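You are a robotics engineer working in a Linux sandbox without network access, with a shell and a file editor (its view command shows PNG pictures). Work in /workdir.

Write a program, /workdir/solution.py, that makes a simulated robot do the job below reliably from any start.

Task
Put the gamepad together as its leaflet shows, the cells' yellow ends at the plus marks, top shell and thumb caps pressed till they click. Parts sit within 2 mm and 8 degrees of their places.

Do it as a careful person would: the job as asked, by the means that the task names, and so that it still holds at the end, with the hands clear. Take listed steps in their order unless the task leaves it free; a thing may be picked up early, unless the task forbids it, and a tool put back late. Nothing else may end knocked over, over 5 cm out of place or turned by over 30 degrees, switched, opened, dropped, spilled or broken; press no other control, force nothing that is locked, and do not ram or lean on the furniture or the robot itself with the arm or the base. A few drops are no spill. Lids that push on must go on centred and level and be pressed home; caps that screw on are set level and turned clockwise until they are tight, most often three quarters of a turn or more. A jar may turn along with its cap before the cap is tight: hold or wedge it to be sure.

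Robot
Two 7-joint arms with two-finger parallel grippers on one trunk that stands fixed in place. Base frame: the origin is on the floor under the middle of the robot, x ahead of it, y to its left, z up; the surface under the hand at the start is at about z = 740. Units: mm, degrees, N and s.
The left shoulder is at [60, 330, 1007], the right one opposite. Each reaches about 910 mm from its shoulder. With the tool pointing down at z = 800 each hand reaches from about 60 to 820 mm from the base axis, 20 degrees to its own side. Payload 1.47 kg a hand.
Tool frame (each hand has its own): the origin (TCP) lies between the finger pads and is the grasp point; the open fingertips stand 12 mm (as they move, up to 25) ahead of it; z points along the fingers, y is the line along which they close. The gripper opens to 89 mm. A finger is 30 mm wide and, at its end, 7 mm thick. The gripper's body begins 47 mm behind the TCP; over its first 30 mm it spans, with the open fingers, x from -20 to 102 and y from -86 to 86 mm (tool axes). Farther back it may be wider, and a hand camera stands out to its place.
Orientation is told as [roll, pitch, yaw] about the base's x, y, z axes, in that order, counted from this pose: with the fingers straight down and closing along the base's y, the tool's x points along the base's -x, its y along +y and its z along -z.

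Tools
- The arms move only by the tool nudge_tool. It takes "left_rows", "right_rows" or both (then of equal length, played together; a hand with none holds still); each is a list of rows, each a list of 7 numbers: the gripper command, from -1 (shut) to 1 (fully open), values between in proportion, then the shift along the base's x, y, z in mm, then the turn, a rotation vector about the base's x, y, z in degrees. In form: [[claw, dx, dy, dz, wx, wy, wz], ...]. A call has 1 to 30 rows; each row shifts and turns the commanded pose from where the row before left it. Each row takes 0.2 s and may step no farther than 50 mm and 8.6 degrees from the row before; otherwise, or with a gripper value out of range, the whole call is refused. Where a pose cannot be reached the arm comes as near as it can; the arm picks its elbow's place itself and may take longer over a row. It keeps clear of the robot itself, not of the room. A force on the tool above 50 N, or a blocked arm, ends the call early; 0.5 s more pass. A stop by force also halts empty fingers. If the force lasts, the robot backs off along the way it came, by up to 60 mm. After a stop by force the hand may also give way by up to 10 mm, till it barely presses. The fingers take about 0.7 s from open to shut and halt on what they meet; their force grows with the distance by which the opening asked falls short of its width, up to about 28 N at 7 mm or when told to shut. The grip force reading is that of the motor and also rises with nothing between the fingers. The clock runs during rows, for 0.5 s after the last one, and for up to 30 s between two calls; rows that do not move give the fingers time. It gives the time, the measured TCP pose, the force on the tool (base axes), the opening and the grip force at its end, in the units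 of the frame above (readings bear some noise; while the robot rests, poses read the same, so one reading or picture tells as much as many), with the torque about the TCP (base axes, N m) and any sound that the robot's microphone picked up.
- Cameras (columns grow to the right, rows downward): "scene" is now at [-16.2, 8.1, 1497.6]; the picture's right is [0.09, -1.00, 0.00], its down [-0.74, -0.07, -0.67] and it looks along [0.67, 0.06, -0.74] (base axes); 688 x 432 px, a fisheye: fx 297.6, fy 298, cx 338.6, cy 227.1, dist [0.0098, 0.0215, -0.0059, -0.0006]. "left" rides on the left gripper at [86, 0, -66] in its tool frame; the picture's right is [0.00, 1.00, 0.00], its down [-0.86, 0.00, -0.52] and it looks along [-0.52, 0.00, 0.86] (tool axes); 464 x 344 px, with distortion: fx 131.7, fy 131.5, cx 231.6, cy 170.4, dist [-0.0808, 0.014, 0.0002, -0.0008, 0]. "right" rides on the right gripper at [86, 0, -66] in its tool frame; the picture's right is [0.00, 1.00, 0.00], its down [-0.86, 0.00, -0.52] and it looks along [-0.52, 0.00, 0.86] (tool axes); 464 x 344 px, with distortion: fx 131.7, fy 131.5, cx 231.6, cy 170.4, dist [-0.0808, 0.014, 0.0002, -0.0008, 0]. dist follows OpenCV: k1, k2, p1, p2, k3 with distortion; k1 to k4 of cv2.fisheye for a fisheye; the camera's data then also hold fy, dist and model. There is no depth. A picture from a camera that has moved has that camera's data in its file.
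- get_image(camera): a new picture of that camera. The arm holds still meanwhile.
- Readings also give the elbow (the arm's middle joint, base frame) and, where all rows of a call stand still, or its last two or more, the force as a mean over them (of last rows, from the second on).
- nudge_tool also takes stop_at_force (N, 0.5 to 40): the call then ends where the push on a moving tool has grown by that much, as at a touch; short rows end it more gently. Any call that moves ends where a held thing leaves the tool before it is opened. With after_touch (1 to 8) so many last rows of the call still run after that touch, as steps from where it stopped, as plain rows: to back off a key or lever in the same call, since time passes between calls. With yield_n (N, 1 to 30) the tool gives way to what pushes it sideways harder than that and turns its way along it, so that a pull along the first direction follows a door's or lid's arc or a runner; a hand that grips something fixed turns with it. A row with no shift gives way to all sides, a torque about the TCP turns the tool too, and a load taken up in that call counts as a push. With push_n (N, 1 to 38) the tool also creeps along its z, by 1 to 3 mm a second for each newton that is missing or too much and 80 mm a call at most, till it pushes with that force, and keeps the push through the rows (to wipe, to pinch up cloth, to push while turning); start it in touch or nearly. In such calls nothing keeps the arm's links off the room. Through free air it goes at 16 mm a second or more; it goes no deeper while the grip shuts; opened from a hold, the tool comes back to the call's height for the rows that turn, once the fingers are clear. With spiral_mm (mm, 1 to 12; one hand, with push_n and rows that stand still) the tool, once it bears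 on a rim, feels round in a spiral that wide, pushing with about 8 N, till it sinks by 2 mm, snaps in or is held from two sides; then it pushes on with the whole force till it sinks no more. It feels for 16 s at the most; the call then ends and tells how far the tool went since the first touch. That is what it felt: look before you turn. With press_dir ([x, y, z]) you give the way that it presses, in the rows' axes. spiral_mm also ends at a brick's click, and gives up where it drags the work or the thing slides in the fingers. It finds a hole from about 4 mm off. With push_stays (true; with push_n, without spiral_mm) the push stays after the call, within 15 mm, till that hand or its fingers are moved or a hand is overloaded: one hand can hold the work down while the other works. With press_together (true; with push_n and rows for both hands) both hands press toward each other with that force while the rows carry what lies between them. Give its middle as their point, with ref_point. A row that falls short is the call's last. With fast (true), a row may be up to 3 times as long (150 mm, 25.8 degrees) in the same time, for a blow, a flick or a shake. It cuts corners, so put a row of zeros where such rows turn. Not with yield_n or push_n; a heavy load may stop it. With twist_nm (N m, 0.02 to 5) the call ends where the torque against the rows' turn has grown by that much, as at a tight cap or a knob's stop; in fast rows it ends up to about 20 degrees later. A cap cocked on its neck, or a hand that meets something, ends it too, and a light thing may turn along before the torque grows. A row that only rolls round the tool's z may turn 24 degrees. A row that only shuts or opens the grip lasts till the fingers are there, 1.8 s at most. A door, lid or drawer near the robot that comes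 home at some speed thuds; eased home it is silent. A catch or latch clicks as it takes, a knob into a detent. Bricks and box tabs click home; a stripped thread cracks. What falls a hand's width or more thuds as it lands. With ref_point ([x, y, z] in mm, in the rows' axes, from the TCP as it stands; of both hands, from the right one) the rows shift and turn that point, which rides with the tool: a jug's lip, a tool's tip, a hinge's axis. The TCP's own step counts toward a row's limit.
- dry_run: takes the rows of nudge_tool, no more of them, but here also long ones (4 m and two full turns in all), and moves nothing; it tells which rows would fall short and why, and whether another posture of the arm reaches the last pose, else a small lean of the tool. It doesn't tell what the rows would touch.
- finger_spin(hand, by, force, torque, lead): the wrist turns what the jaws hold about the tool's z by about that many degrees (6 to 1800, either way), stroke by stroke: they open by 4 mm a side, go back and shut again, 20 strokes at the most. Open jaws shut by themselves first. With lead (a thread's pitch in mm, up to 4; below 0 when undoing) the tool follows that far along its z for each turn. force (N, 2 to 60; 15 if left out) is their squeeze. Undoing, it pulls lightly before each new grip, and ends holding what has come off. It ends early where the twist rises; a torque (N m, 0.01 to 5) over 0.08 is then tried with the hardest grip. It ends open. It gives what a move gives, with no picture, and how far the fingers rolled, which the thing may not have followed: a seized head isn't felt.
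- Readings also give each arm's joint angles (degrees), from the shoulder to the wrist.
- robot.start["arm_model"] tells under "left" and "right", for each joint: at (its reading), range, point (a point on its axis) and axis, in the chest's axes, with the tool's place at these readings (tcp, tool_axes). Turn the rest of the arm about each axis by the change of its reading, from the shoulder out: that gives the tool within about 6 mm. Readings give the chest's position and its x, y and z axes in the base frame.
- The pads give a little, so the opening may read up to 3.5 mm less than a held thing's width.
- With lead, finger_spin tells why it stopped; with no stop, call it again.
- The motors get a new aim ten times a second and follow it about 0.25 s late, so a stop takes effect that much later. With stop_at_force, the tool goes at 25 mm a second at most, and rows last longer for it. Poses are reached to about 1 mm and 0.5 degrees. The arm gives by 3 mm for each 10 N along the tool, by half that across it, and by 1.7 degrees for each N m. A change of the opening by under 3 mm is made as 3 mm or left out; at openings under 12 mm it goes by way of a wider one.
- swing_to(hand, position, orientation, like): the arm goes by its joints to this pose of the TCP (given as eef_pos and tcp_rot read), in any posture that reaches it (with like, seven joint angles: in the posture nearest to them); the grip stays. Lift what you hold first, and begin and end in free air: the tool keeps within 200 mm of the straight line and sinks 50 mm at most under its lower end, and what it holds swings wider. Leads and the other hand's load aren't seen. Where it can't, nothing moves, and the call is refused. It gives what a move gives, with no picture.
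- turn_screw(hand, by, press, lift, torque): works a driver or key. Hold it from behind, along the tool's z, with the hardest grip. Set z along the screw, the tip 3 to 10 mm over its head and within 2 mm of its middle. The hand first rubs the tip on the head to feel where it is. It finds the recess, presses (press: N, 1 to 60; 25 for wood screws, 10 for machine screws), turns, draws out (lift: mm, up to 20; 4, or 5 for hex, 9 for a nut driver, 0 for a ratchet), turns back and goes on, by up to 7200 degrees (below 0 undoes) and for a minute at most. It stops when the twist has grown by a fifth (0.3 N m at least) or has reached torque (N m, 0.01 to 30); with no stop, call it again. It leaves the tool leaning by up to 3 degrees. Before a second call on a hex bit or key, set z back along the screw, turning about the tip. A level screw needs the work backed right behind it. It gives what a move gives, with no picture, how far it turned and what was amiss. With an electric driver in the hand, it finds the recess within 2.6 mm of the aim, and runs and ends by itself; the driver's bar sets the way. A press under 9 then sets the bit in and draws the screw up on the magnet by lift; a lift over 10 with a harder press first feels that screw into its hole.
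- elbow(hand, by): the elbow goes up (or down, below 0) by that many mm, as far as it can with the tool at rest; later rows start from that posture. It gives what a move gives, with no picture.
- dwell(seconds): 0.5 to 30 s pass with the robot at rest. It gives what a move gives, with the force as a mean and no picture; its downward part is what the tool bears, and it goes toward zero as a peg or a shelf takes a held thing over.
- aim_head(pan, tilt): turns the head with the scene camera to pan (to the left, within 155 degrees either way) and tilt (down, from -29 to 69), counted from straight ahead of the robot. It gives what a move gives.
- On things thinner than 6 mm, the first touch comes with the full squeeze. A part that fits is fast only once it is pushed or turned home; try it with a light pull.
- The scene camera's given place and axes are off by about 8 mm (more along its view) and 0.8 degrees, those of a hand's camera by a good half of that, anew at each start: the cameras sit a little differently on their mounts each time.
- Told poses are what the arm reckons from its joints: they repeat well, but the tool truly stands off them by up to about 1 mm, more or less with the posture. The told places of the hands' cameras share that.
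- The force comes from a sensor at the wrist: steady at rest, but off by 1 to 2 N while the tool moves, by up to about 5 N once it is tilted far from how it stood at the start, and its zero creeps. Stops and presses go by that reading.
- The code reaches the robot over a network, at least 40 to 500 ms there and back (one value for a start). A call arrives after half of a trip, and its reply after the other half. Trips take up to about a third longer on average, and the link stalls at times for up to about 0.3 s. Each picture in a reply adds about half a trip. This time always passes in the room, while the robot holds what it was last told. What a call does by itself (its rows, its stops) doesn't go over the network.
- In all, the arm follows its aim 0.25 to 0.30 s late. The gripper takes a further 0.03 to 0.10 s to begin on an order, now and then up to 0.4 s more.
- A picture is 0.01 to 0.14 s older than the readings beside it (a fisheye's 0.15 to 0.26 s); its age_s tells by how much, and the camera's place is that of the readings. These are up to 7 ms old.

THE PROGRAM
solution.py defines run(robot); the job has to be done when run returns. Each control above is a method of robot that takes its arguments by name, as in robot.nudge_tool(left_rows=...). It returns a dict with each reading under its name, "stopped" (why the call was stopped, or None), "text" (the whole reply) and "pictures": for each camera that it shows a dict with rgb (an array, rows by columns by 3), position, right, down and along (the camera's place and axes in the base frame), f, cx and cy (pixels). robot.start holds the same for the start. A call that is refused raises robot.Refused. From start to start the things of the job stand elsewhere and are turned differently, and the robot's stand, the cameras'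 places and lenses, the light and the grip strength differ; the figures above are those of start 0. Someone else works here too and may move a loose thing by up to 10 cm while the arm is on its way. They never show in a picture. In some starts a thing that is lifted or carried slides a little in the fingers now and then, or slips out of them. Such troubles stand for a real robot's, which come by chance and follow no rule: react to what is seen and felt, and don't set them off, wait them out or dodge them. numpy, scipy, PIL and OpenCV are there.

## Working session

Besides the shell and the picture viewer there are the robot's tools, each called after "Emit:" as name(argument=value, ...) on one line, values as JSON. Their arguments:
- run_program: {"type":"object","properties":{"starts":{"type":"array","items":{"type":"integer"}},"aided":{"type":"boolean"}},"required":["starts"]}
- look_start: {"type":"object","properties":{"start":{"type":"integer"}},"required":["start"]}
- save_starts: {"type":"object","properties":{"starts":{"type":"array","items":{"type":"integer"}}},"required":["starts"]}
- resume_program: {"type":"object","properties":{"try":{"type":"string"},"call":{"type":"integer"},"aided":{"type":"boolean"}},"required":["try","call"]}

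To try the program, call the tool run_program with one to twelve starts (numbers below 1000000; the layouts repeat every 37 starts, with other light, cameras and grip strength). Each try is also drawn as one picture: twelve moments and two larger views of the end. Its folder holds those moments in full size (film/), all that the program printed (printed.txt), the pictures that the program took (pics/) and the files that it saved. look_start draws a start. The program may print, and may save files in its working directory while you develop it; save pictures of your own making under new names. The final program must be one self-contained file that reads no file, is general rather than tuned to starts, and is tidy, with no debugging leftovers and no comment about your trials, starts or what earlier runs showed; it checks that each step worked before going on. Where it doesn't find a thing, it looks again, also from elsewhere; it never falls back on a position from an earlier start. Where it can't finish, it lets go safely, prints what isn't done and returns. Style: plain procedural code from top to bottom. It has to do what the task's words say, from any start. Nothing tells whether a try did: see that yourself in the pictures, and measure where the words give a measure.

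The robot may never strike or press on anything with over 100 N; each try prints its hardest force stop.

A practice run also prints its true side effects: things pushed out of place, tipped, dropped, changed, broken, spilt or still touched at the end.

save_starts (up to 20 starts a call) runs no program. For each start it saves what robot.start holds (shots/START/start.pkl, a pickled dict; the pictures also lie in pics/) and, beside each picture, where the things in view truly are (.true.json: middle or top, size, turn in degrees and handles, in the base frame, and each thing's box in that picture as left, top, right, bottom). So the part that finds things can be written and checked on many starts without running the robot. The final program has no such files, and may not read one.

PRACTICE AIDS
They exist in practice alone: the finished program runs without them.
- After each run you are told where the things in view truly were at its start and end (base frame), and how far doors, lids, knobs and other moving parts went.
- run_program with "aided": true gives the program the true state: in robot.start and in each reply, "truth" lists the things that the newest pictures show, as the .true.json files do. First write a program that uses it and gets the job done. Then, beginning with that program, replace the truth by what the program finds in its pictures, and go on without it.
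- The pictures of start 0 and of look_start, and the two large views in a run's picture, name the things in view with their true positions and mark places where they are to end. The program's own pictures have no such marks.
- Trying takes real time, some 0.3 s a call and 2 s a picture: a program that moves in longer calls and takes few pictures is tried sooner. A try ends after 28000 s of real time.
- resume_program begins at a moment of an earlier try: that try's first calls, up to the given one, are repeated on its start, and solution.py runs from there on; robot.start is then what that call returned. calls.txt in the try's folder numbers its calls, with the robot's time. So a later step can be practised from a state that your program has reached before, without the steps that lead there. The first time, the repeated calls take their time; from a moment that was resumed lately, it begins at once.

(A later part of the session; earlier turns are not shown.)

```bash
cd /workdir && ls && cat build.py && cat src/10_geom.py src/20_models.py src/25_parts.py
```

```text
__pycache__
build.py
dev
pics
runs
shots
solution.py
src
start0
import sys,glob
parts=[f for f in sorted(glob.glob('/workdir/src/*.py'))]+['/workdir/dev/'+a+'.py' for a in sys.argv[1:]]
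open('/workdir/solution.py','w').write(''.join(open(f).read() for f in parts))
import py_compile;py_compile.compile('/workdir/solution.py',doraise=True)
import cv2
import numpy as np
from scipy.spatial.transform import Rotation


# ---------------------------------------------------------------- poses

def frame(at=(0, 0, 0), yaw=0.0, turn=(0, 0, 0)):
    """A 4 x 4 pose: turned by yaw about z, then by a rotation vector, then shifted."""
    pose = np.eye(4)
    pose[:3, :3] = (Rotation.from_rotvec(turn, degrees=True)
                    * Rotation.from_euler("z", yaw, degrees=True)).as_matrix()
    pose[:3, 3] = at
    return pose


def carry(pose, points):
    return np.asarray(points, float) @ pose[:3, :3].T + pose[:3, 3]


def inv(pose):
    return np.linalg.inv(pose)


def turn_of(pose):
    return Rotation.from_matrix(pose[:3, :3]).as_rotvec(degrees=True)


def yaw_of(pose):
    return np.degrees(np.arctan2(pose[1, 0], pose[0, 0]))


def tilt_of(pose):
    return np.degrees(np.arccos(np.clip(pose[2, 2], -1, 1)))


def wrap(angle, period=360.0):
    return (angle + period / 2) % period - period / 2


def norm(vector):
    return float(np.linalg.norm(vector))


# ---------------------------------------------------------------- shapes
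# A face is (loops, colour); its first loop runs anticlockwise seen from outside.

def circle(x, y, radius, start=0.0, end=360.0):
    steps = max(3, round(abs(end - start) / 360 * np.clip(2.2 * radius + 6, 10, 32)))
    angles = np.radians(np.linspace(start, end, steps + 1))[:-1 if end - start == 360 else None]
    return np.c_[x + radius * np.cos(angles), y + radius * np.sin(angles)]


def oblong(x, y, half_x, half_y, cut=0.0):
    """A rectangle, with its far right corner cut off if asked."""
    corner = [(half_x, half_y - cut), (half_x - cut, half_y)] if cut else [(half_x, half_y)]
    return np.array([(-half_x, -half_y), (half_x, -half_y), *corner, (-half_x, half_y)]) + (x, y)


def grown(outline, by):
    edges = np.roll(outline, -1, 0) - outline
    after = edges[:, ::-1] * (1, -1) / np.linalg.norm(edges, axis=1, keepdims=True)
    before = np.roll(after, 1, 0)
    return outline + by * (before + after) / (1 + (before * after).sum(1, keepdims=True))


def raised(outline, z):
    return np.c_[outline, np.full(len(outline), z)]


def flat(outline, z, colour, holes=()):
    return [([raised(loop, z) for loop in (outline, *holes)], colour)]


def swept(outline, profile, colour):
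    """Walls that follow an outline; the profile lists (growth, z), up the outside first."""
    faces = []
    for (grow0, z0), (grow1, z1) in zip(profile, profile[1:]):
        low, high = grown(outline, grow0), grown(outline, grow1)
        if z0 == z1:
            faces += flat(low, z0, colour, [high])
            continue
        low, high = raised(low, z0), raised(high, z1)
        faces += [([np.array([low[i - 1], low[i], high[i], high[i - 1]])], colour)
                  for i in range(len(low))]
    return faces


def solid(outline, profile, colour, top=None):
    under = [([raised(grown(outline, profile[0][0]), profile[0][1])[::-1]], colour)]
    lid = flat(grown(outline, profile[-1][0]), profile[-1][1], top or colour)
    return under + swept(outline, profile, colour) + lid


def block(outline, z0, z1, colour, top=None):
    return solid(outline, [(0, z0), (0, z1)], colour, top)


def moved(faces, pose):
    return [([carry(pose, loop) for loop in loops], colour) for loops, colour in faces]


def mesh(faces):
    """Pack faces for drawing. Long edges are split, as the lens bends them."""
    points, spans, normals, count = [], [], [], 0
    for loops, _ in faces:
        normal = np.cross(loops[0], np.roll(loops[0], -1, 0)).sum(0)
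        normals.append(normal / norm(normal))
        spans.append([])
        for loop in loops:
            for a, b in zip(loop, np.roll(loop, -1, 0)):
                pieces = int(norm(b - a) // 9) + 1
                points += [a + (b - a) * i / pieces for i in range(pieces)]
            spans[-1].append((count, len(points)))
            count = len(points)
    return dict(points=np.array(points), spans=spans, normals=np.array(normals),
                first=np.array([span[0][0] for span in spans]),
                colours=np.array([colour for _, colour in faces], np.float32))




# ---------------------------------------------------------------- what the things look like
# Each thing's frame lies in its underside: x to the player's right, y away from the player.

PALE, WHITE, STEEL, GOLD = (0.98, 0.97, 0.94), (1.1, 1.1, 1.1), (1.0, 1.0, 1.0), (0.85, 0.62, 0.2)
SLATE, COAL, GREEN = (0.42, 0.44, 0.5), (0.22, 0.22, 0.24), (0.25, 0.5, 0.32)
TEAL, YELLOW, BLUE = (0.2, 0.62, 0.56), (1.0, 0.8, 0.22), (0.25, 0.42, 0.68)
ORANGE, RED, PURPLE = (0.85, 0.44, 0.22), (0.85, 0.27, 0.23), (0.47, 0.32, 0.68)
CROSS = ((1, 0), (0, 1), (-1, 0), (0, -1))
FLOOR, RIM, POSTS, BOARD_TOP = 3.0, 11.8, 14.7, 2.2


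def shell_outline():
    half = np.vstack([circle(32.6, -20, 5.6, 90, 17), circle(58.07, -26.34, 18.42, 191, 366),
                      [(70.3, 12.3)], circle(61.07, 35.88, 8.55, 0, 90)])
    return np.vstack([half, half[::-1] * (-1, 1)])


def fixture_faces():
    faces = block(oblong(0, 1, 87.25, 56.6), -8, 0.3, PALE)
    for side in (-1, 1):
        for x, y in ((76.4, 22.4), (39.9, 50.75), (20.05, -20.85)):
            faces += solid(circle(side * x, y, 5.8), [(0, 0), (0, 7.2), (-0.8, 8.2)], COAL)
    return faces


def lower_shell_faces():
    def ring(x, y, radius, top):
        return swept(circle(x, y, radius), [(1.9, FLOOR), (1.9, top), (0.3, top), (0, top - 1), (0, FLOOR)], SLATE)

    outline = shell_outline()
    faces = (swept(outline, [(0, 0), (0, RIM), (-2.3, RIM)], SLATE) + flat(grown(outline, -2.3), FLOOR, SLATE)
             + swept(outline, [(-2.3, RIM), (-2.3, FLOOR)], COAL) + ring(0, 1.7, 9.7, 7.1))
    for side in (-1, 1):
        faces += ring(side * 57.5, -26.45, 10.6, 8.9) + block(circle(side * 56.9, 35.6, 2.55), FLOOR, POSTS, SLATE)
        faces += block(circle(side * 52, 0.6, 4), FLOOR, POSTS, SLATE)
        faces += solid(circle(side * 52, 0.6, 1.63), [(0, POSTS), (0, 17.8), (-0.8, 20.3)], SLATE)
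        slot = side * 27
        for end in (-1, 1):
            faces += block(oblong(slot + end * 23.5, 24.6, 0.66, 4.9), FLOOR, 10.7, SLATE, STEEL)
            for y in (17.7, 31.5):
                faces += block(oblong(slot + end * 15, y, 1.8, 1), FLOOR, 8.65, COAL, SLATE)
        for mark in ((slot + 18.9, 37, 2.2, 0.4), (slot + 18.9, 37, 0.4, 2.2), (slot + 21.7, 24.6, 1.2, 4.5)):
            faces += flat(oblong(*mark), FLOOR + 0.2, GOLD)
    return faces


def board_faces():
    def walls(outline):
        return swept(outline, [(1.55, BOARD_TOP), (1.55, 6.05), (0.4, 6.05), (0, 5.9), (0, BOARD_TOP)], WHITE)

    face = BOARD_TOP + 0.3
    faces = block(oblong(0, 0, 64.7, 24.9), 0, BOARD_TOP, GREEN) + walls(oblong(0, 15.9, 16.45, 5.05))
    faces += walls(oblong(-49, 8, 13.55, 13.55)) + walls(oblong(49, 8, 14, 14, 4.8))
    for x in (-10, 0, 10):
        faces += flat(circle(x, 15.9, 3), face, GOLD)
    for side in (-1, 1):
        faces += walls(oblong(side * 19, -11.3, 12.6, 11.25, 6.4))
        faces += flat(circle(side * 52, -15, 2.15), face, (0.1, 0.15, 0.1))
        for x, y in CROSS:
            faces += flat(circle(side * 49 + 8 * x, 8 + 8 * y, 3), face, GOLD)
        for strip in range(-2, 3):
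            faces += flat(oblong(side * 19.85 + 2.5 * strip, -11.15, 0.7, 6), face, GOLD)
        for x, y in ((26, 13.85), (41, -17)):
            faces += block(oblong(side * x, y, 3.45, 3.45), BOARD_TOP, 3.5, COAL)
    return faces


def speaker_faces():
    return (solid(circle(0, 0, 8.95), [(0, 0), (0, 8.65), (-0.7, 9.35)], ORANGE)
            + flat(circle(0, 0, 6.6), 9.45, (0.26, 0.26, 0.28)))


def motor_faces():
    return (block(circle(0, 0, 10.1), 0, 12.9, (1.35, 1.35, 1.3), (0.75, 0.72, 0.68))
            + block(circle(0, 0, 8.25, -12.75, 192.75), 14.65, 19.6, (0.8, 0.58, 0.13)))


def cell_faces():
    faces = (block(circle(0, 0, 5.15), -21.5, 9.2, BLUE) + block(circle(0, 0, 5.15), 9.2, 21.2, YELLOW)
             + block(circle(0, 0, 1.8), 21.2, 22.2, STEEL))
    return moved(faces, frame((0, 0, 5.15), turn=(0, 90, 0)))


def stick_faces():
    return (block(oblong(0, 0, 11.9, 10.4, 6), 0, 2.8, (0.17, 0.26, 0.5))
            + block(oblong(-1.2, -0.1, 6.5, 6.5), 2.8, 14.55, (1.1, 0.95, 0.85), (0.85, 0.72, 0.65))
            + flat(circle(-1.2, -0.1, 5.5), 14.65, (0.3, 0.2, 0.2))
            + block(oblong(-9.15, -0.1, 1.45, 4.4), 2.8, 13.75, TEAL)
            + block(oblong(-1.2, 7.85, 4.4, 1.45), 2.8, 13.75, TEAL)
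            + block(oblong(7.3, -0.1, 2.2, 4.05), 2.8, 7.6, (0.25, 0.35, 0.45))
            + block(oblong(-1.2, -0.1, 1.15, 1.3), 14.55, 22.6, (0.36, 0.32, 0.32)))


def direction_pad_faces():
    return (block(oblong(0, 0, 12.85, 12.85), 0, 1.8, (0.27, 0.27, 0.28))
            + block(circle(0, 0, 11.2), 1.8, 17.4, (0.3, 0.3, 0.31))
            + block(oblong(0, 0, 10.85, 3.5), 17.4, 20.15, (0.47, 0.48, 0.53))
            + block(oblong(0, 0, 3.5, 10.85), 17.4, 20.15, (0.47, 0.48, 0.53)))


def button_pad_faces():
    faces = block(oblong(0, 0, 13.45, 13.45, 3.9), 0, 2.05, (0.8, 0.8, 0.8))
    for (x, y), colour in zip(CROSS, ((1.0, 0.5, 0.2), TEAL, YELLOW, (0.3, 0.48, 0.8))):
        faces += solid(circle(8.45 * x, 8.45 * y, 4.05), [(0, 2.05), (0, 18.55), (-0.8, 20.45)], colour)
    return faces


def menu_strip_faces():
    faces = block(oblong(0, 0, 15.85, 4.35), 0, 1.7, PURPLE) + block(oblong(0, 0, 12.5, 3), 1.7, 16.25, PURPLE)
    for x in (-10, 0, 10):
        faces += block(circle(x, 0, 2.7), 16.25, 18.6, PURPLE)
    return faces


def top_shell_faces():
    holes = [circle(-48.95, 23.45, 12.65), circle(-19, 4.5, 9.6), circle(19, 4.5, 9.6),
             np.vstack([circle(11.2, 31.4, 3.9, -90, 90), circle(-11.2, 31.4, 3.9, 90, 270)])]
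    holes += [circle(48.95 + 8.55 * x, 23.45 + 8.55 * y, 4.9) for x, y in CROSS]
    faces = swept(shell_outline(), [(0.15, 0), (0.15, 20.9), (-0.25, 21.9)], WHITE)
    faces += flat(grown(shell_outline(), -0.25), 21.9, WHITE, holes)
    for hole in holes:
        faces += swept(hole, [(0, 21.9), (0, 19.9)], (0.9, 0.9, 0.9)) + flat(hole, 19.9, (0.15, 0.2, 0.15))
    return faces


def thumb_cap_faces():
    profile = [(-0.7, 0), (-0.7, 1.2), (-2, 3), (-4.5, 4.5), (-4.5, 9.5), (0, 10.6), (0, 13.5), (-1.15, 14.6)]
    return solid(circle(0, 0, 8.95), profile, RED)


def finger_faces():
    """One finger, with its tip at z = 0 and its pad in the plane y = 0."""
    return block(oblong(0, 3.3, 14.5, 3.3), 0.8, 42, COAL) + block(oblong(0, 10, 9, 3.4), 10, 42, COAL)


# ---------------------------------------------------------------- the parts and their places

TABLE, TRAY, PLATE = 740.0, 744.0, 748.0


def kind(faces, level=TRAY, period=360, width=0.0, hold=(0, 0, 0), jaws=(0, 180), pitch=0.0, back=0.0,
         slides=(0,), give=2.0, lowest=0.0, entry=4.0):
    """What a kind of part looks like and how it is handled.

    level: the height at which it lies. period: the turn after which it looks the same (0: round).
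    width, hold, jaws: the opening on it, the fingertips' middle and the hand's yaws, in its own frame.
    pitch, back: the hand leans forward so far and stands so far back, to keep clear of what is beside it.
    slides, give: how far the grip may lie along it, and higher up on it, where the arm's reach is short.
    lowest: how low the fingertips may go beside its seat. entry: how deep it goes into its seat.
    """
    shape = mesh(faces)
    return dict(mesh=shape, height=shape["points"][:, 2].max(), radius=np.hypot(*shape["points"][:, :2].T).max(),
                level=level, period=period, width=width, hold=hold, jaws=jaws, pitch=pitch, back=back,
                slides=slides, give=give, lowest=lowest, entry=entry)


KINDS = {
    "fixture": kind(fixture_faces(), PLATE),
    "lower shell": kind(lower_shell_faces(), PLATE),
    "speaker": kind(speaker_faces(), period=0, width=18, hold=(0, 2, 3.2), jaws=(90, 270), lowest=9.4),
    "motor": kind(motor_faces(), width=20, hold=(0, 0, 6.5), lowest=12.6, entry=6),
    "cell": kind(cell_faces(), width=10.4, hold=(0, 0, 5.3), pitch=15, back=7, entry=8),
    "board": kind(board_faces(), 752, width=49.5, hold=(0, 0, -3.5), slides=(0, -10, 10, -19, 19),
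                  lowest=12.6, entry=5.6),
    "stick module": kind(stick_faces(), width=16, hold=(0, 1.35, 5.5)),
    "direction pad": kind(direction_pad_faces(), period=90, width=22.5, hold=(0, 0, 7)),
    "menu strip": kind(menu_strip_faces(), period=180, width=6, hold=(0, 0, 7)),
    "button pad": kind(button_pad_faces(), width=20, hold=(0, 0, 8), jaws=(45, 135, 225, 315)),
    "top shell": kind(top_shell_faces(), TABLE, width=59, hold=(0, 15, 7), slides=(0, -10, 10), give=9, entry=26),
    "thumb cap": kind(thumb_cap_faces(), period=0, width=18, hold=(0, 0, 7), entry=7),
}
FINGER = mesh(finger_faces())

# The leaflet's steps: name, kind, what it goes on, and where on that.
STEPS = (
    ("speaker", "speaker", "lower shell", (0, 1.7, FLOOR)),
    ("left motor", "motor", "lower shell", (-57.5, -26.45, FLOOR)),
    ("right motor", "motor", "lower shell", (57.5, -26.45, FLOOR)),
    ("left cell", "cell", "lower shell", (-27, 24.6, FLOOR)),
    ("right cell", "cell", "lower shell", (27, 24.6, FLOOR)),
    ("board", "board", "lower shell", (0, 15.6, POSTS)),
    ("left stick", "stick module", "board", (-19, -11.25, BOARD_TOP)),
    ("right stick", "stick module", "board", (19, -11.25, BOARD_TOP)),
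    ("direction pad", "direction pad", "board", (-49, 8, BOARD_TOP)),
    ("menu strip", "menu strip", "board", (0, 15.9, BOARD_TOP)),
    ("button pad", "button pad", "board", (49, 8, BOARD_TOP)),
    ("top shell", "top shell", "lower shell", (0, 0, RIM)),
    ("left cap", "thumb cap", "top shell", (-20.2, 4.3, 21.5)),
    ("right cap", "thumb cap", "top shell", (17.8, 4.3, 21.5)),
)


def new_thing(name, pose):
    return dict(KINDS[name], kind=name, pose=pose, hand=None, pivot=frame((0, 0, KINDS[name]["height"] / 2)))
```

```bash
cd /workdir && cat src/30_vision.py src/40_motion.py
```

```text
# ---------------------------------------------------------------- drawing and fitting
# A body is a dict: mesh, pose, hand (None, or the hand in whose frame the pose is) and
# pivot (the frame, within the body, along and about whose axes a fit moves it).
# A view is a dict: hand, image, tool (pose), camera (lens, mount and blur, shared by views).

FINE = 3            # drawn points per pixel, each way
CLEAR_ROWS = 228    # rows below this one show the gripper's links and body
PATCH = 8


def new_camera(picture, mount):
    lens = np.array([[picture["f"], 0, picture["cx"]], [0, picture["fy"], picture["cy"]], [0, 0, 1]])
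    dist = np.array(picture["dist"], float)
    height, width = picture["rgb"].shape[:2]
    grid = np.dstack(np.meshgrid(np.arange(width), np.arange(height))).astype(np.float32)
    rays = cv2.undistortPointsIter(grid.reshape(-1, 1, 2), lens, dist, None, None, (1, 30, 0))
    rays = cv2.resize(rays.reshape(height, width, 2), None, fx=FINE, fy=FINE)
    return dict(lens=lens, dist=dist, mount=mount, blur=0.8, width=width,
                ray_x=rays[..., 0].copy(), ray_y=rays[..., 1].copy())


def project(camera, points):
    """Pixels of points given in the camera's frame."""
    k1, k2, p1, p2, k3 = camera["dist"]
    depth = np.maximum(points[..., 2], 1.0)
    x, y = points[..., 0] / depth, points[..., 1] / depth
    r2 = np.minimum(x * x + y * y, 9.0)
    scale = 1 + r2 * (k1 + r2 * (k2 + r2 * k3))
    bent = np.stack([x * scale + 2 * p1 * x * y + p2 * (r2 + 2 * x * x),
                     y * scale + 2 * p2 * x * y + p1 * (r2 + 2 * y * y)], -1)
    return bent * np.diag(camera["lens"])[:2] + camera["lens"][:2, 2]


def balanced(rgb):
    """Scale the colours so that the bench's pale surfaces read about 1."""
    pixels = rgb[:CLEAR_ROWS:3, ::3].reshape(-1, 3).astype(np.float32)
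    level = pixels.min(1)
    pale = pixels[(level >= np.percentile(level, 80)) & (level <= np.percentile(level, 95))]
    return rgb.astype(np.float32) / np.maximum(np.median(pale, 0), 1)


def seen_pose(view, body):
    """The body's pose in the camera's frame."""
    in_tool = body["pose"] if body["hand"] else inv(view["tool"]) @ body["pose"]
    return inv(view["camera"]["mount"]) @ in_tool


def window(view, bodies, scale):
    """The part of the picture that holds these bodies, as left, top, right, bottom."""
    points = np.vstack([carry(seen_pose(view, body), body["mesh"]["points"]) for body in bodies])
    pixels = project(view["camera"], points[points[:, 2] > 10])
    if not len(pixels):
        return None
    low = np.maximum(pixels.min(0) - 8 * scale, 0) // scale * scale
    high = np.minimum(pixels.max(0) + 8 * scale, (view["camera"]["width"], CLEAR_ROWS)) // scale * scale
    return (*low.astype(int), *high.astype(int)) if (high - low).min() >= PATCH * scale else None


def draw(view, bodies, box):
    """Colour, nearness (1 / depth) and body number of every drawn point in the box."""
    left, top, right, bottom = (FINE * edge for edge in box)
    camera = view["camera"]
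    ray_x, ray_y = camera["ray_x"][top:bottom, left:right], camera["ray_y"][top:bottom, left:right]
    near = np.zeros(ray_x.shape, np.float32)
    face_at = np.zeros(ray_x.shape, np.int32)
    colours, owners = [np.zeros((1, 3), np.float32)], [[-1]]
    for number, body in enumerate(bodies):
        shape, pose = body["mesh"], seen_pose(view, body)
        points, normals = carry(pose, shape["points"]), shape["normals"] @ pose[:3, :3].T
        offsets = (normals * points[shape["first"]]).sum(1)
        pixels = np.clip((project(camera, points) + 0.5) * FINE - 0.5 - (left, top), -9999, 9999)
        low = np.maximum(np.minimum.reduceat(pixels, shape["first"]), 0).astype(int)
        high = np.minimum(np.maximum.reduceat(pixels, shape["first"]) + 2, near.shape[::-1]).astype(int)
        ahead = np.maximum.reduceat(points[:, 2], shape["first"]) > 15
        shown = (offsets < -0.5) & (high > low).all(1) & ahead
        pixels, base = np.round(pixels * 16).astype(np.int32), sum(map(len, colours))
        for face in np.flatnonzero(shown):
            (x0, y0), (x1, y1) = low[face], high[face]
            mask = np.zeros((y1 - y0, x1 - x0), np.uint8)
            corner = np.int32((16 * x0, 16 * y0))
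            cv2.fillPoly(mask, [pixels[a:b] - corner for a, b in shape["spans"][face]], 1, shift=4)
            a, b, c = (normals[face] / offsets[face]).tolist()
            here = a * ray_x[y0:y1, x0:x1] + b * ray_y[y0:y1, x0:x1] + c
            mask = (here > near[y0:y1, x0:x1]) & mask.view(bool)
            np.copyto(near[y0:y1, x0:x1], here, where=mask)
            np.copyto(face_at[y0:y1, x0:x1], base + face, where=mask)
        up = normals @ (view["tool"] @ camera["mount"])[2, :3]
        colours.append(shape["colours"] * np.float32(0.6 + 0.4 * up[:, None]))
        owners.append([number] * len(up))
    colours = np.vstack(colours)
    bare = view["image"][box[1]:box[3], box[0]:box[2]][face_at[1::FINE, 1::FINE] == 0]
    colours[0] = np.median(bare, 0) if len(bare) else 1
    return colours[face_at], near, np.concatenate(owners)[face_at]


def softened(image, view, scale):
    sigma = view["camera"]["blur"] if scale == 1 else 0.8
    return cv2.GaussianBlur(image, (0, 0), sigma).reshape(*image.shape[:2], -1)


def shrunk(image, by):
    return cv2.resize(image, (image.shape[1] // by, image.shape[0] // by), interpolation=cv2.INTER_AREA)


def slopes(view, bodies, box, scale, drawing, motions):
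    """How the drawn picture changes with each motion: (body number or None for the camera, axis)."""
    colour, near, owner = drawing
    camera, step = view["camera"], FINE * scale
    result = np.zeros((near.shape[0] // step, near.shape[1] // step, 3, len(motions)), np.float32)
    for across, (down, right) in enumerate(((0, 1), (1, 0))):
        jump = colour[down:, right:] - colour[:len(near) - down, :near.shape[1] - right]
        rows, cols = np.nonzero(jump[..., 1])
        jump = jump[rows, cols]
        later = near[rows + down, cols + right] > near[rows, cols]
        rows, cols = rows + down * later, cols + right * later
        at = (rows + FINE * box[1], cols + FINE * box[0])
        points = np.c_[camera["ray_x"][at], camera["ray_y"][at], np.ones(len(rows))] / near[rows, cols, None]
        start, flow = project(camera, points)[:, across], np.zeros((len(rows), len(motions)), np.float32)
        pull = np.stack([project(camera, points + 0.1 * axis)[:, across] - start for axis in np.eye(3)], 1) / 0.1
        for column, (number, axis) in enumerate(motions):
            pose = np.eye(4) if number is None else seen_pose(view, bodies[number]) @ bodies[number]["pivot"]
            along = pose[:3, axis % 3]
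            shift = along if axis < 3 else np.radians(np.cross(along, points - pose[:3, 3]))
            flow[:, column] = (pull * shift).sum(1) * (-1 if number is None else owner[rows, cols] == number)
        change = jump[:, :, None] * flow[:, None, :] * (-1 / (step * scale))
        np.add.at(result, (rows // step, cols // step), change)
    return softened(result.reshape(*result.shape[:2], -1), view, scale).reshape(result.shape)


def patches(image, keep=None):
    cut = np.lib.stride_tricks.sliding_window_view(image, (PATCH, PATCH), (0, 1))[::PATCH // 2, ::PATCH // 2]
    return cut if keep is None else cut[keep].reshape(-1, *cut.shape[2:-2], PATCH * PATCH)


def compare(view, bodies, subjects, motions, scale):
    """Set the drawing against the picture, patch by patch, each with a gain and offset of its own.

    Gives the normal equations for the motions, and how well the subjects' edges agree (0 to 1).
    """
    box = window(view, bodies[:subjects], scale)
    nothing = np.zeros((len(motions),) * 2), np.zeros(len(motions)), 0.0
    if box is None:
        return nothing
    drawing = draw(view, bodies, box)
    model = softened(shrunk(drawing[0], FINE * scale), view, scale)
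    image = view["image"][box[1]:box[3], box[0]:box[2]]
    if scale > 1:
        image = softened(shrunk(image, scale), view, scale)
    slope = slopes(view, bodies, box, scale, drawing, motions)
    cover = shrunk(np.float32((drawing[2] >= 0) & (drawing[2] < subjects)), FINE * scale)
    keep = ((patches(np.abs(slope).max((2, 3)))[..., 2:-2, 2:-2].max((2, 3)) > 0.004 / scale)
            & (patches(cover).mean((2, 3)) > 0.1))
    if keep.sum() < 3:
        return nothing
    model, image, slope = patches(model, keep), patches(image, keep), patches(slope, keep)
    expected = np.clip(image.mean((1, 2)) / model.mean((1, 2)), 0.4, 1.5)[:, None, None]
    model, image, slope = (part - part.mean(-1, keepdims=True) for part in (model, image, slope))
    stiffness = 0.05
    power = (model * model).sum(-1, keepdims=True) + stiffness
    gain = ((model * image).sum(-1, keepdims=True) + stiffness * expected) / power
    gain = np.maximum(gain, 0.15)
    miss = image - gain * model
    slope = gain[..., None] * (slope - model[:, :, None] * ((slope @ model[..., None]) / power[..., None]))
    weight = 1 / (0.02 ** 2 + (miss * miss).mean((1, 2))) / 60
    slope = np.moveaxis(slope, 2, 1).reshape(len(weight), len(motions), -1)
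    normal = np.tensordot(weight, slope @ slope.transpose(0, 2, 1), 1)
    force = weight @ (slope @ miss.reshape(len(weight), -1, 1))[..., 0]
    strength = (model * model).sum((1, 2))
    match = (model * image).sum((1, 2)) / np.sqrt(strength * ((image * image).sum((1, 2)) + 0.1 * strength + 1e-6))
    return normal, force, float(np.average(match, weights=np.sqrt(strength) + 1e-6))


def fit(views, loose, scenery=(), scales=(2, 1), mount=None):
    """Move the loose bodies, given as (body, six spreads in mm and degrees), onto the pictures.

    With mount (six spreads), the camera's place on the hand is fitted too.
    Gives the agreement, from 0 to 1.
    """
    bodies = [body for body, _ in loose] + list(scenery)
    spreads = [(number, spread) for number, (_, spread) in enumerate(loose)] + [(None, mount or ())]
    motions = [(number, axis) for number, spread in spreads for axis in np.flatnonzero(spread)]
    prior = np.diag([1 / value ** 2 for _, spread in spreads for value in spread if value])
    travelled, agreement = np.zeros(len(motions)), 0.0
    for scale in scales:
        for _ in range(8):
            parts = [compare(view, bodies + view["fingers"], len(loose), motions, scale) for view in views]
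            normal, force, agreement = (sum(values) for values in zip(*parts))
            step = np.linalg.solve(normal + prior, force - prior @ travelled)
            travelled += step
            for number, _ in spreads:
                change = np.zeros(6)
                for value, (owner, axis) in zip(step, motions):
                    change[axis] += value * (owner == number)
                change = frame(change[:3], turn=change[3:])
                if number is None:
                    views[0]["camera"]["mount"] = views[0]["camera"]["mount"] @ change
                else:
                    body = bodies[number]
                    body["pose"] = body["pose"] @ body["pivot"] @ change @ inv(body["pivot"])
            if np.abs(step).max() < 0.06 * scale ** 2:
                break
    return agreement / len(views)




# ---------------------------------------------------------------- moving the hands
# A hand's pose here has z up when the fingers point down; they close along its y, its camera is at -x.

SIDE = {"left": 1, "right": -1}
FULL_STRETCH = 644.0


def order(rig, control, **arguments):
    reply = getattr(rig.robot, control)(**arguments)
    if "left_eef_pos" in reply:
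        rig.reading = reply
    return reply


def hand_pose(rig, hand):
    pose = frame(np.subtract(rig.reading[hand + "_eef_pos"], (0, 0, rig.zero[hand])))
    pose[:3, :3] = Rotation.from_euler("xyz", rig.reading[hand + "_tcp_rot"], degrees=True).as_matrix()
    return pose


def opening(rig, hand):
    return rig.reading[hand + "_grip_width"]


def tip_drop(width):
    """How far the fingertips stand ahead of the TCP at this opening."""
    return float(np.interp(width, (0, 10, 18, 24, 35, 55, 70, 88.5), (24.4, 25.1, 25.3, 25, 24.5, 22.1, 18.7, 12.4)))


def tip_corners(width):
    return np.array([(x, side * (width / 2 + y), -tip_drop(width))
                     for x in (-14, 14) for y in (0, 7) for side in (-1, 1)])


def from_shoulder(hand, point):
    return np.asarray(point[:3], float) - (60, 330 * SIDE[hand], 1007)


def bearing(hand, point):
    offset = from_shoulder(hand, point)
    return np.degrees(np.arctan2(offset[1], offset[0]))


def stretch(hand, pose):
    """How far the arm has to stretch, from the shoulder to the wrist, for this pose."""
    wrist = from_shoulder(hand, pose[:3, 3] + 246.7 * pose[:3, 2])
    along = wrist @ pose[:3, 2]
    return np.hypot(along, norm(wrist - along * pose[:3, 2]) - 76)


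def lean_and_yaw(pose):
    axis = np.cross((0, 0, 1), pose[:3, 2])
    lean = axis / max(norm(axis), 1e-9) * tilt_of(pose)
    return lean, yaw_of(frame(turn=-lean) @ pose)


def twist(hand, pose):
    """The wrist's turn from its middle. It can't pass 180 degrees, where the camera faces the shoulder."""
    return wrap(lean_and_yaw(pose)[1] - bearing(hand, pose[:3, 3]) - 180)


def reachable(hand, pose):
    return stretch(hand, pose) <= FULL_STRETCH and abs(twist(hand, pose)) <= 155


def within_reach(hand, pose):
    """The pose, leant back about the TCP as far as the arm needs."""
    outward = np.radians(bearing(hand, pose[:3, 3]))
    for lean in range(0, 26):
        leant = frame(turn=lean * np.array([np.sin(outward), -np.cos(outward), 0])) @ pose
        leant[:3, 3] = pose[:3, 3]
        if stretch(hand, leant) <= FULL_STRETCH - 2:
            break
    return leant


def shifted(pose, x=0.0, y=0.0, z=0.0):
    return frame((x, y, z)) @ pose


def send(rig, hand, rows, **options):
    """Play rows of shifts and turns. Gives the robot's reason if it stopped early."""
    rows = [[rig.claw[hand], *map(float, row)] for row in rows]
    for first in range(0, len(rows), 30):
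        reply = order(rig, "nudge_tool", **{hand + "_rows": rows[first:first + 30]}, **options)
        if reply["stopped"]:
            return reply["stopped"]
    return None


def move(rig, hand, *goals, step=45.0, **options):
    """Go through these poses in straight lines. Gives the robot's reason if it stopped early."""
    rows, last = [], rig.aim[hand]
    for goal in goals:
        ends = [np.r_[pose[:3, 3], lean_and_yaw(pose)[0], bearing(hand, pose[:3, 3]) + 180 + twist(hand, pose)]
                for pose in (last, goal)]
        change = ends[1] - ends[0]
        count = int(max(norm(change[:3]) / step, norm(change[3:]) / 8)) + 1
        for share in np.arange(1, count + 1) / count:
            now = ends[0] + share * change
            pose = frame(now[:3], now[6], now[3:6])
            rows.append([*(pose[:3, 3] - last[:3, 3]), *turn_of(pose @ inv(last))])
            last = pose
    stopped = send(rig, hand, rows + [[0] * 6] * (not options), **options)
    # The joints come to rest in small steps round their aim, so one reading only partly corrects it.
    miss = inv(last) @ hand_pose(rig, hand)
    share = 1.0 if stopped or norm(miss[:3, 3]) > 2.5 else 0.25
    rig.aim[hand] = last @ frame(share * miss[:3, 3], turn=share * turn_of(miss))
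    return stopped


def rise(rig, hand, height):
    """The hand's aim, raised to at least this height."""
    return shifted(rig.aim[hand], z=max(height - rig.aim[hand][2, 3], 0))


def push(rig, hand, force, seconds, **options):
    """Press along the fingers. Tells whether something clicked."""
    send(rig, hand, [[0] * 6] * round(seconds / 0.2), push_n=force, **options)
    rig.aim[hand] = hand_pose(rig, hand)
    return any(sound in rig.reading["text"] for sound in ("click", "snap"))


def set_claw(rig, hand, width):
    rig.claw[hand] = float(np.clip(width / 44.5 - 1, -1, 1))


def grip(rig, hand, width):
    set_claw(rig, hand, width)
    send(rig, hand, [[0] * 6])
    return opening(rig, hand)


def swing(rig, hand, pose):
    """Go to an upright pose by the joints, ending with the elbow up."""
    turn, heading = twist(hand, pose) * SIDE[hand], bearing(hand, pose[:3, 3]) * SIDE[hand]
    try:
        order(rig, "swing_to", hand=hand, position=pose[:3, 3].tolist(), orientation=[0, 0, yaw_of(pose)],
              like=[float(-heading), 15, 0, 105, 0, 65, float(turn)])
        rig.aim[hand] = hand_pose(rig, hand)
    except rig.robot.Refused:
        move(rig, hand, pose)
```

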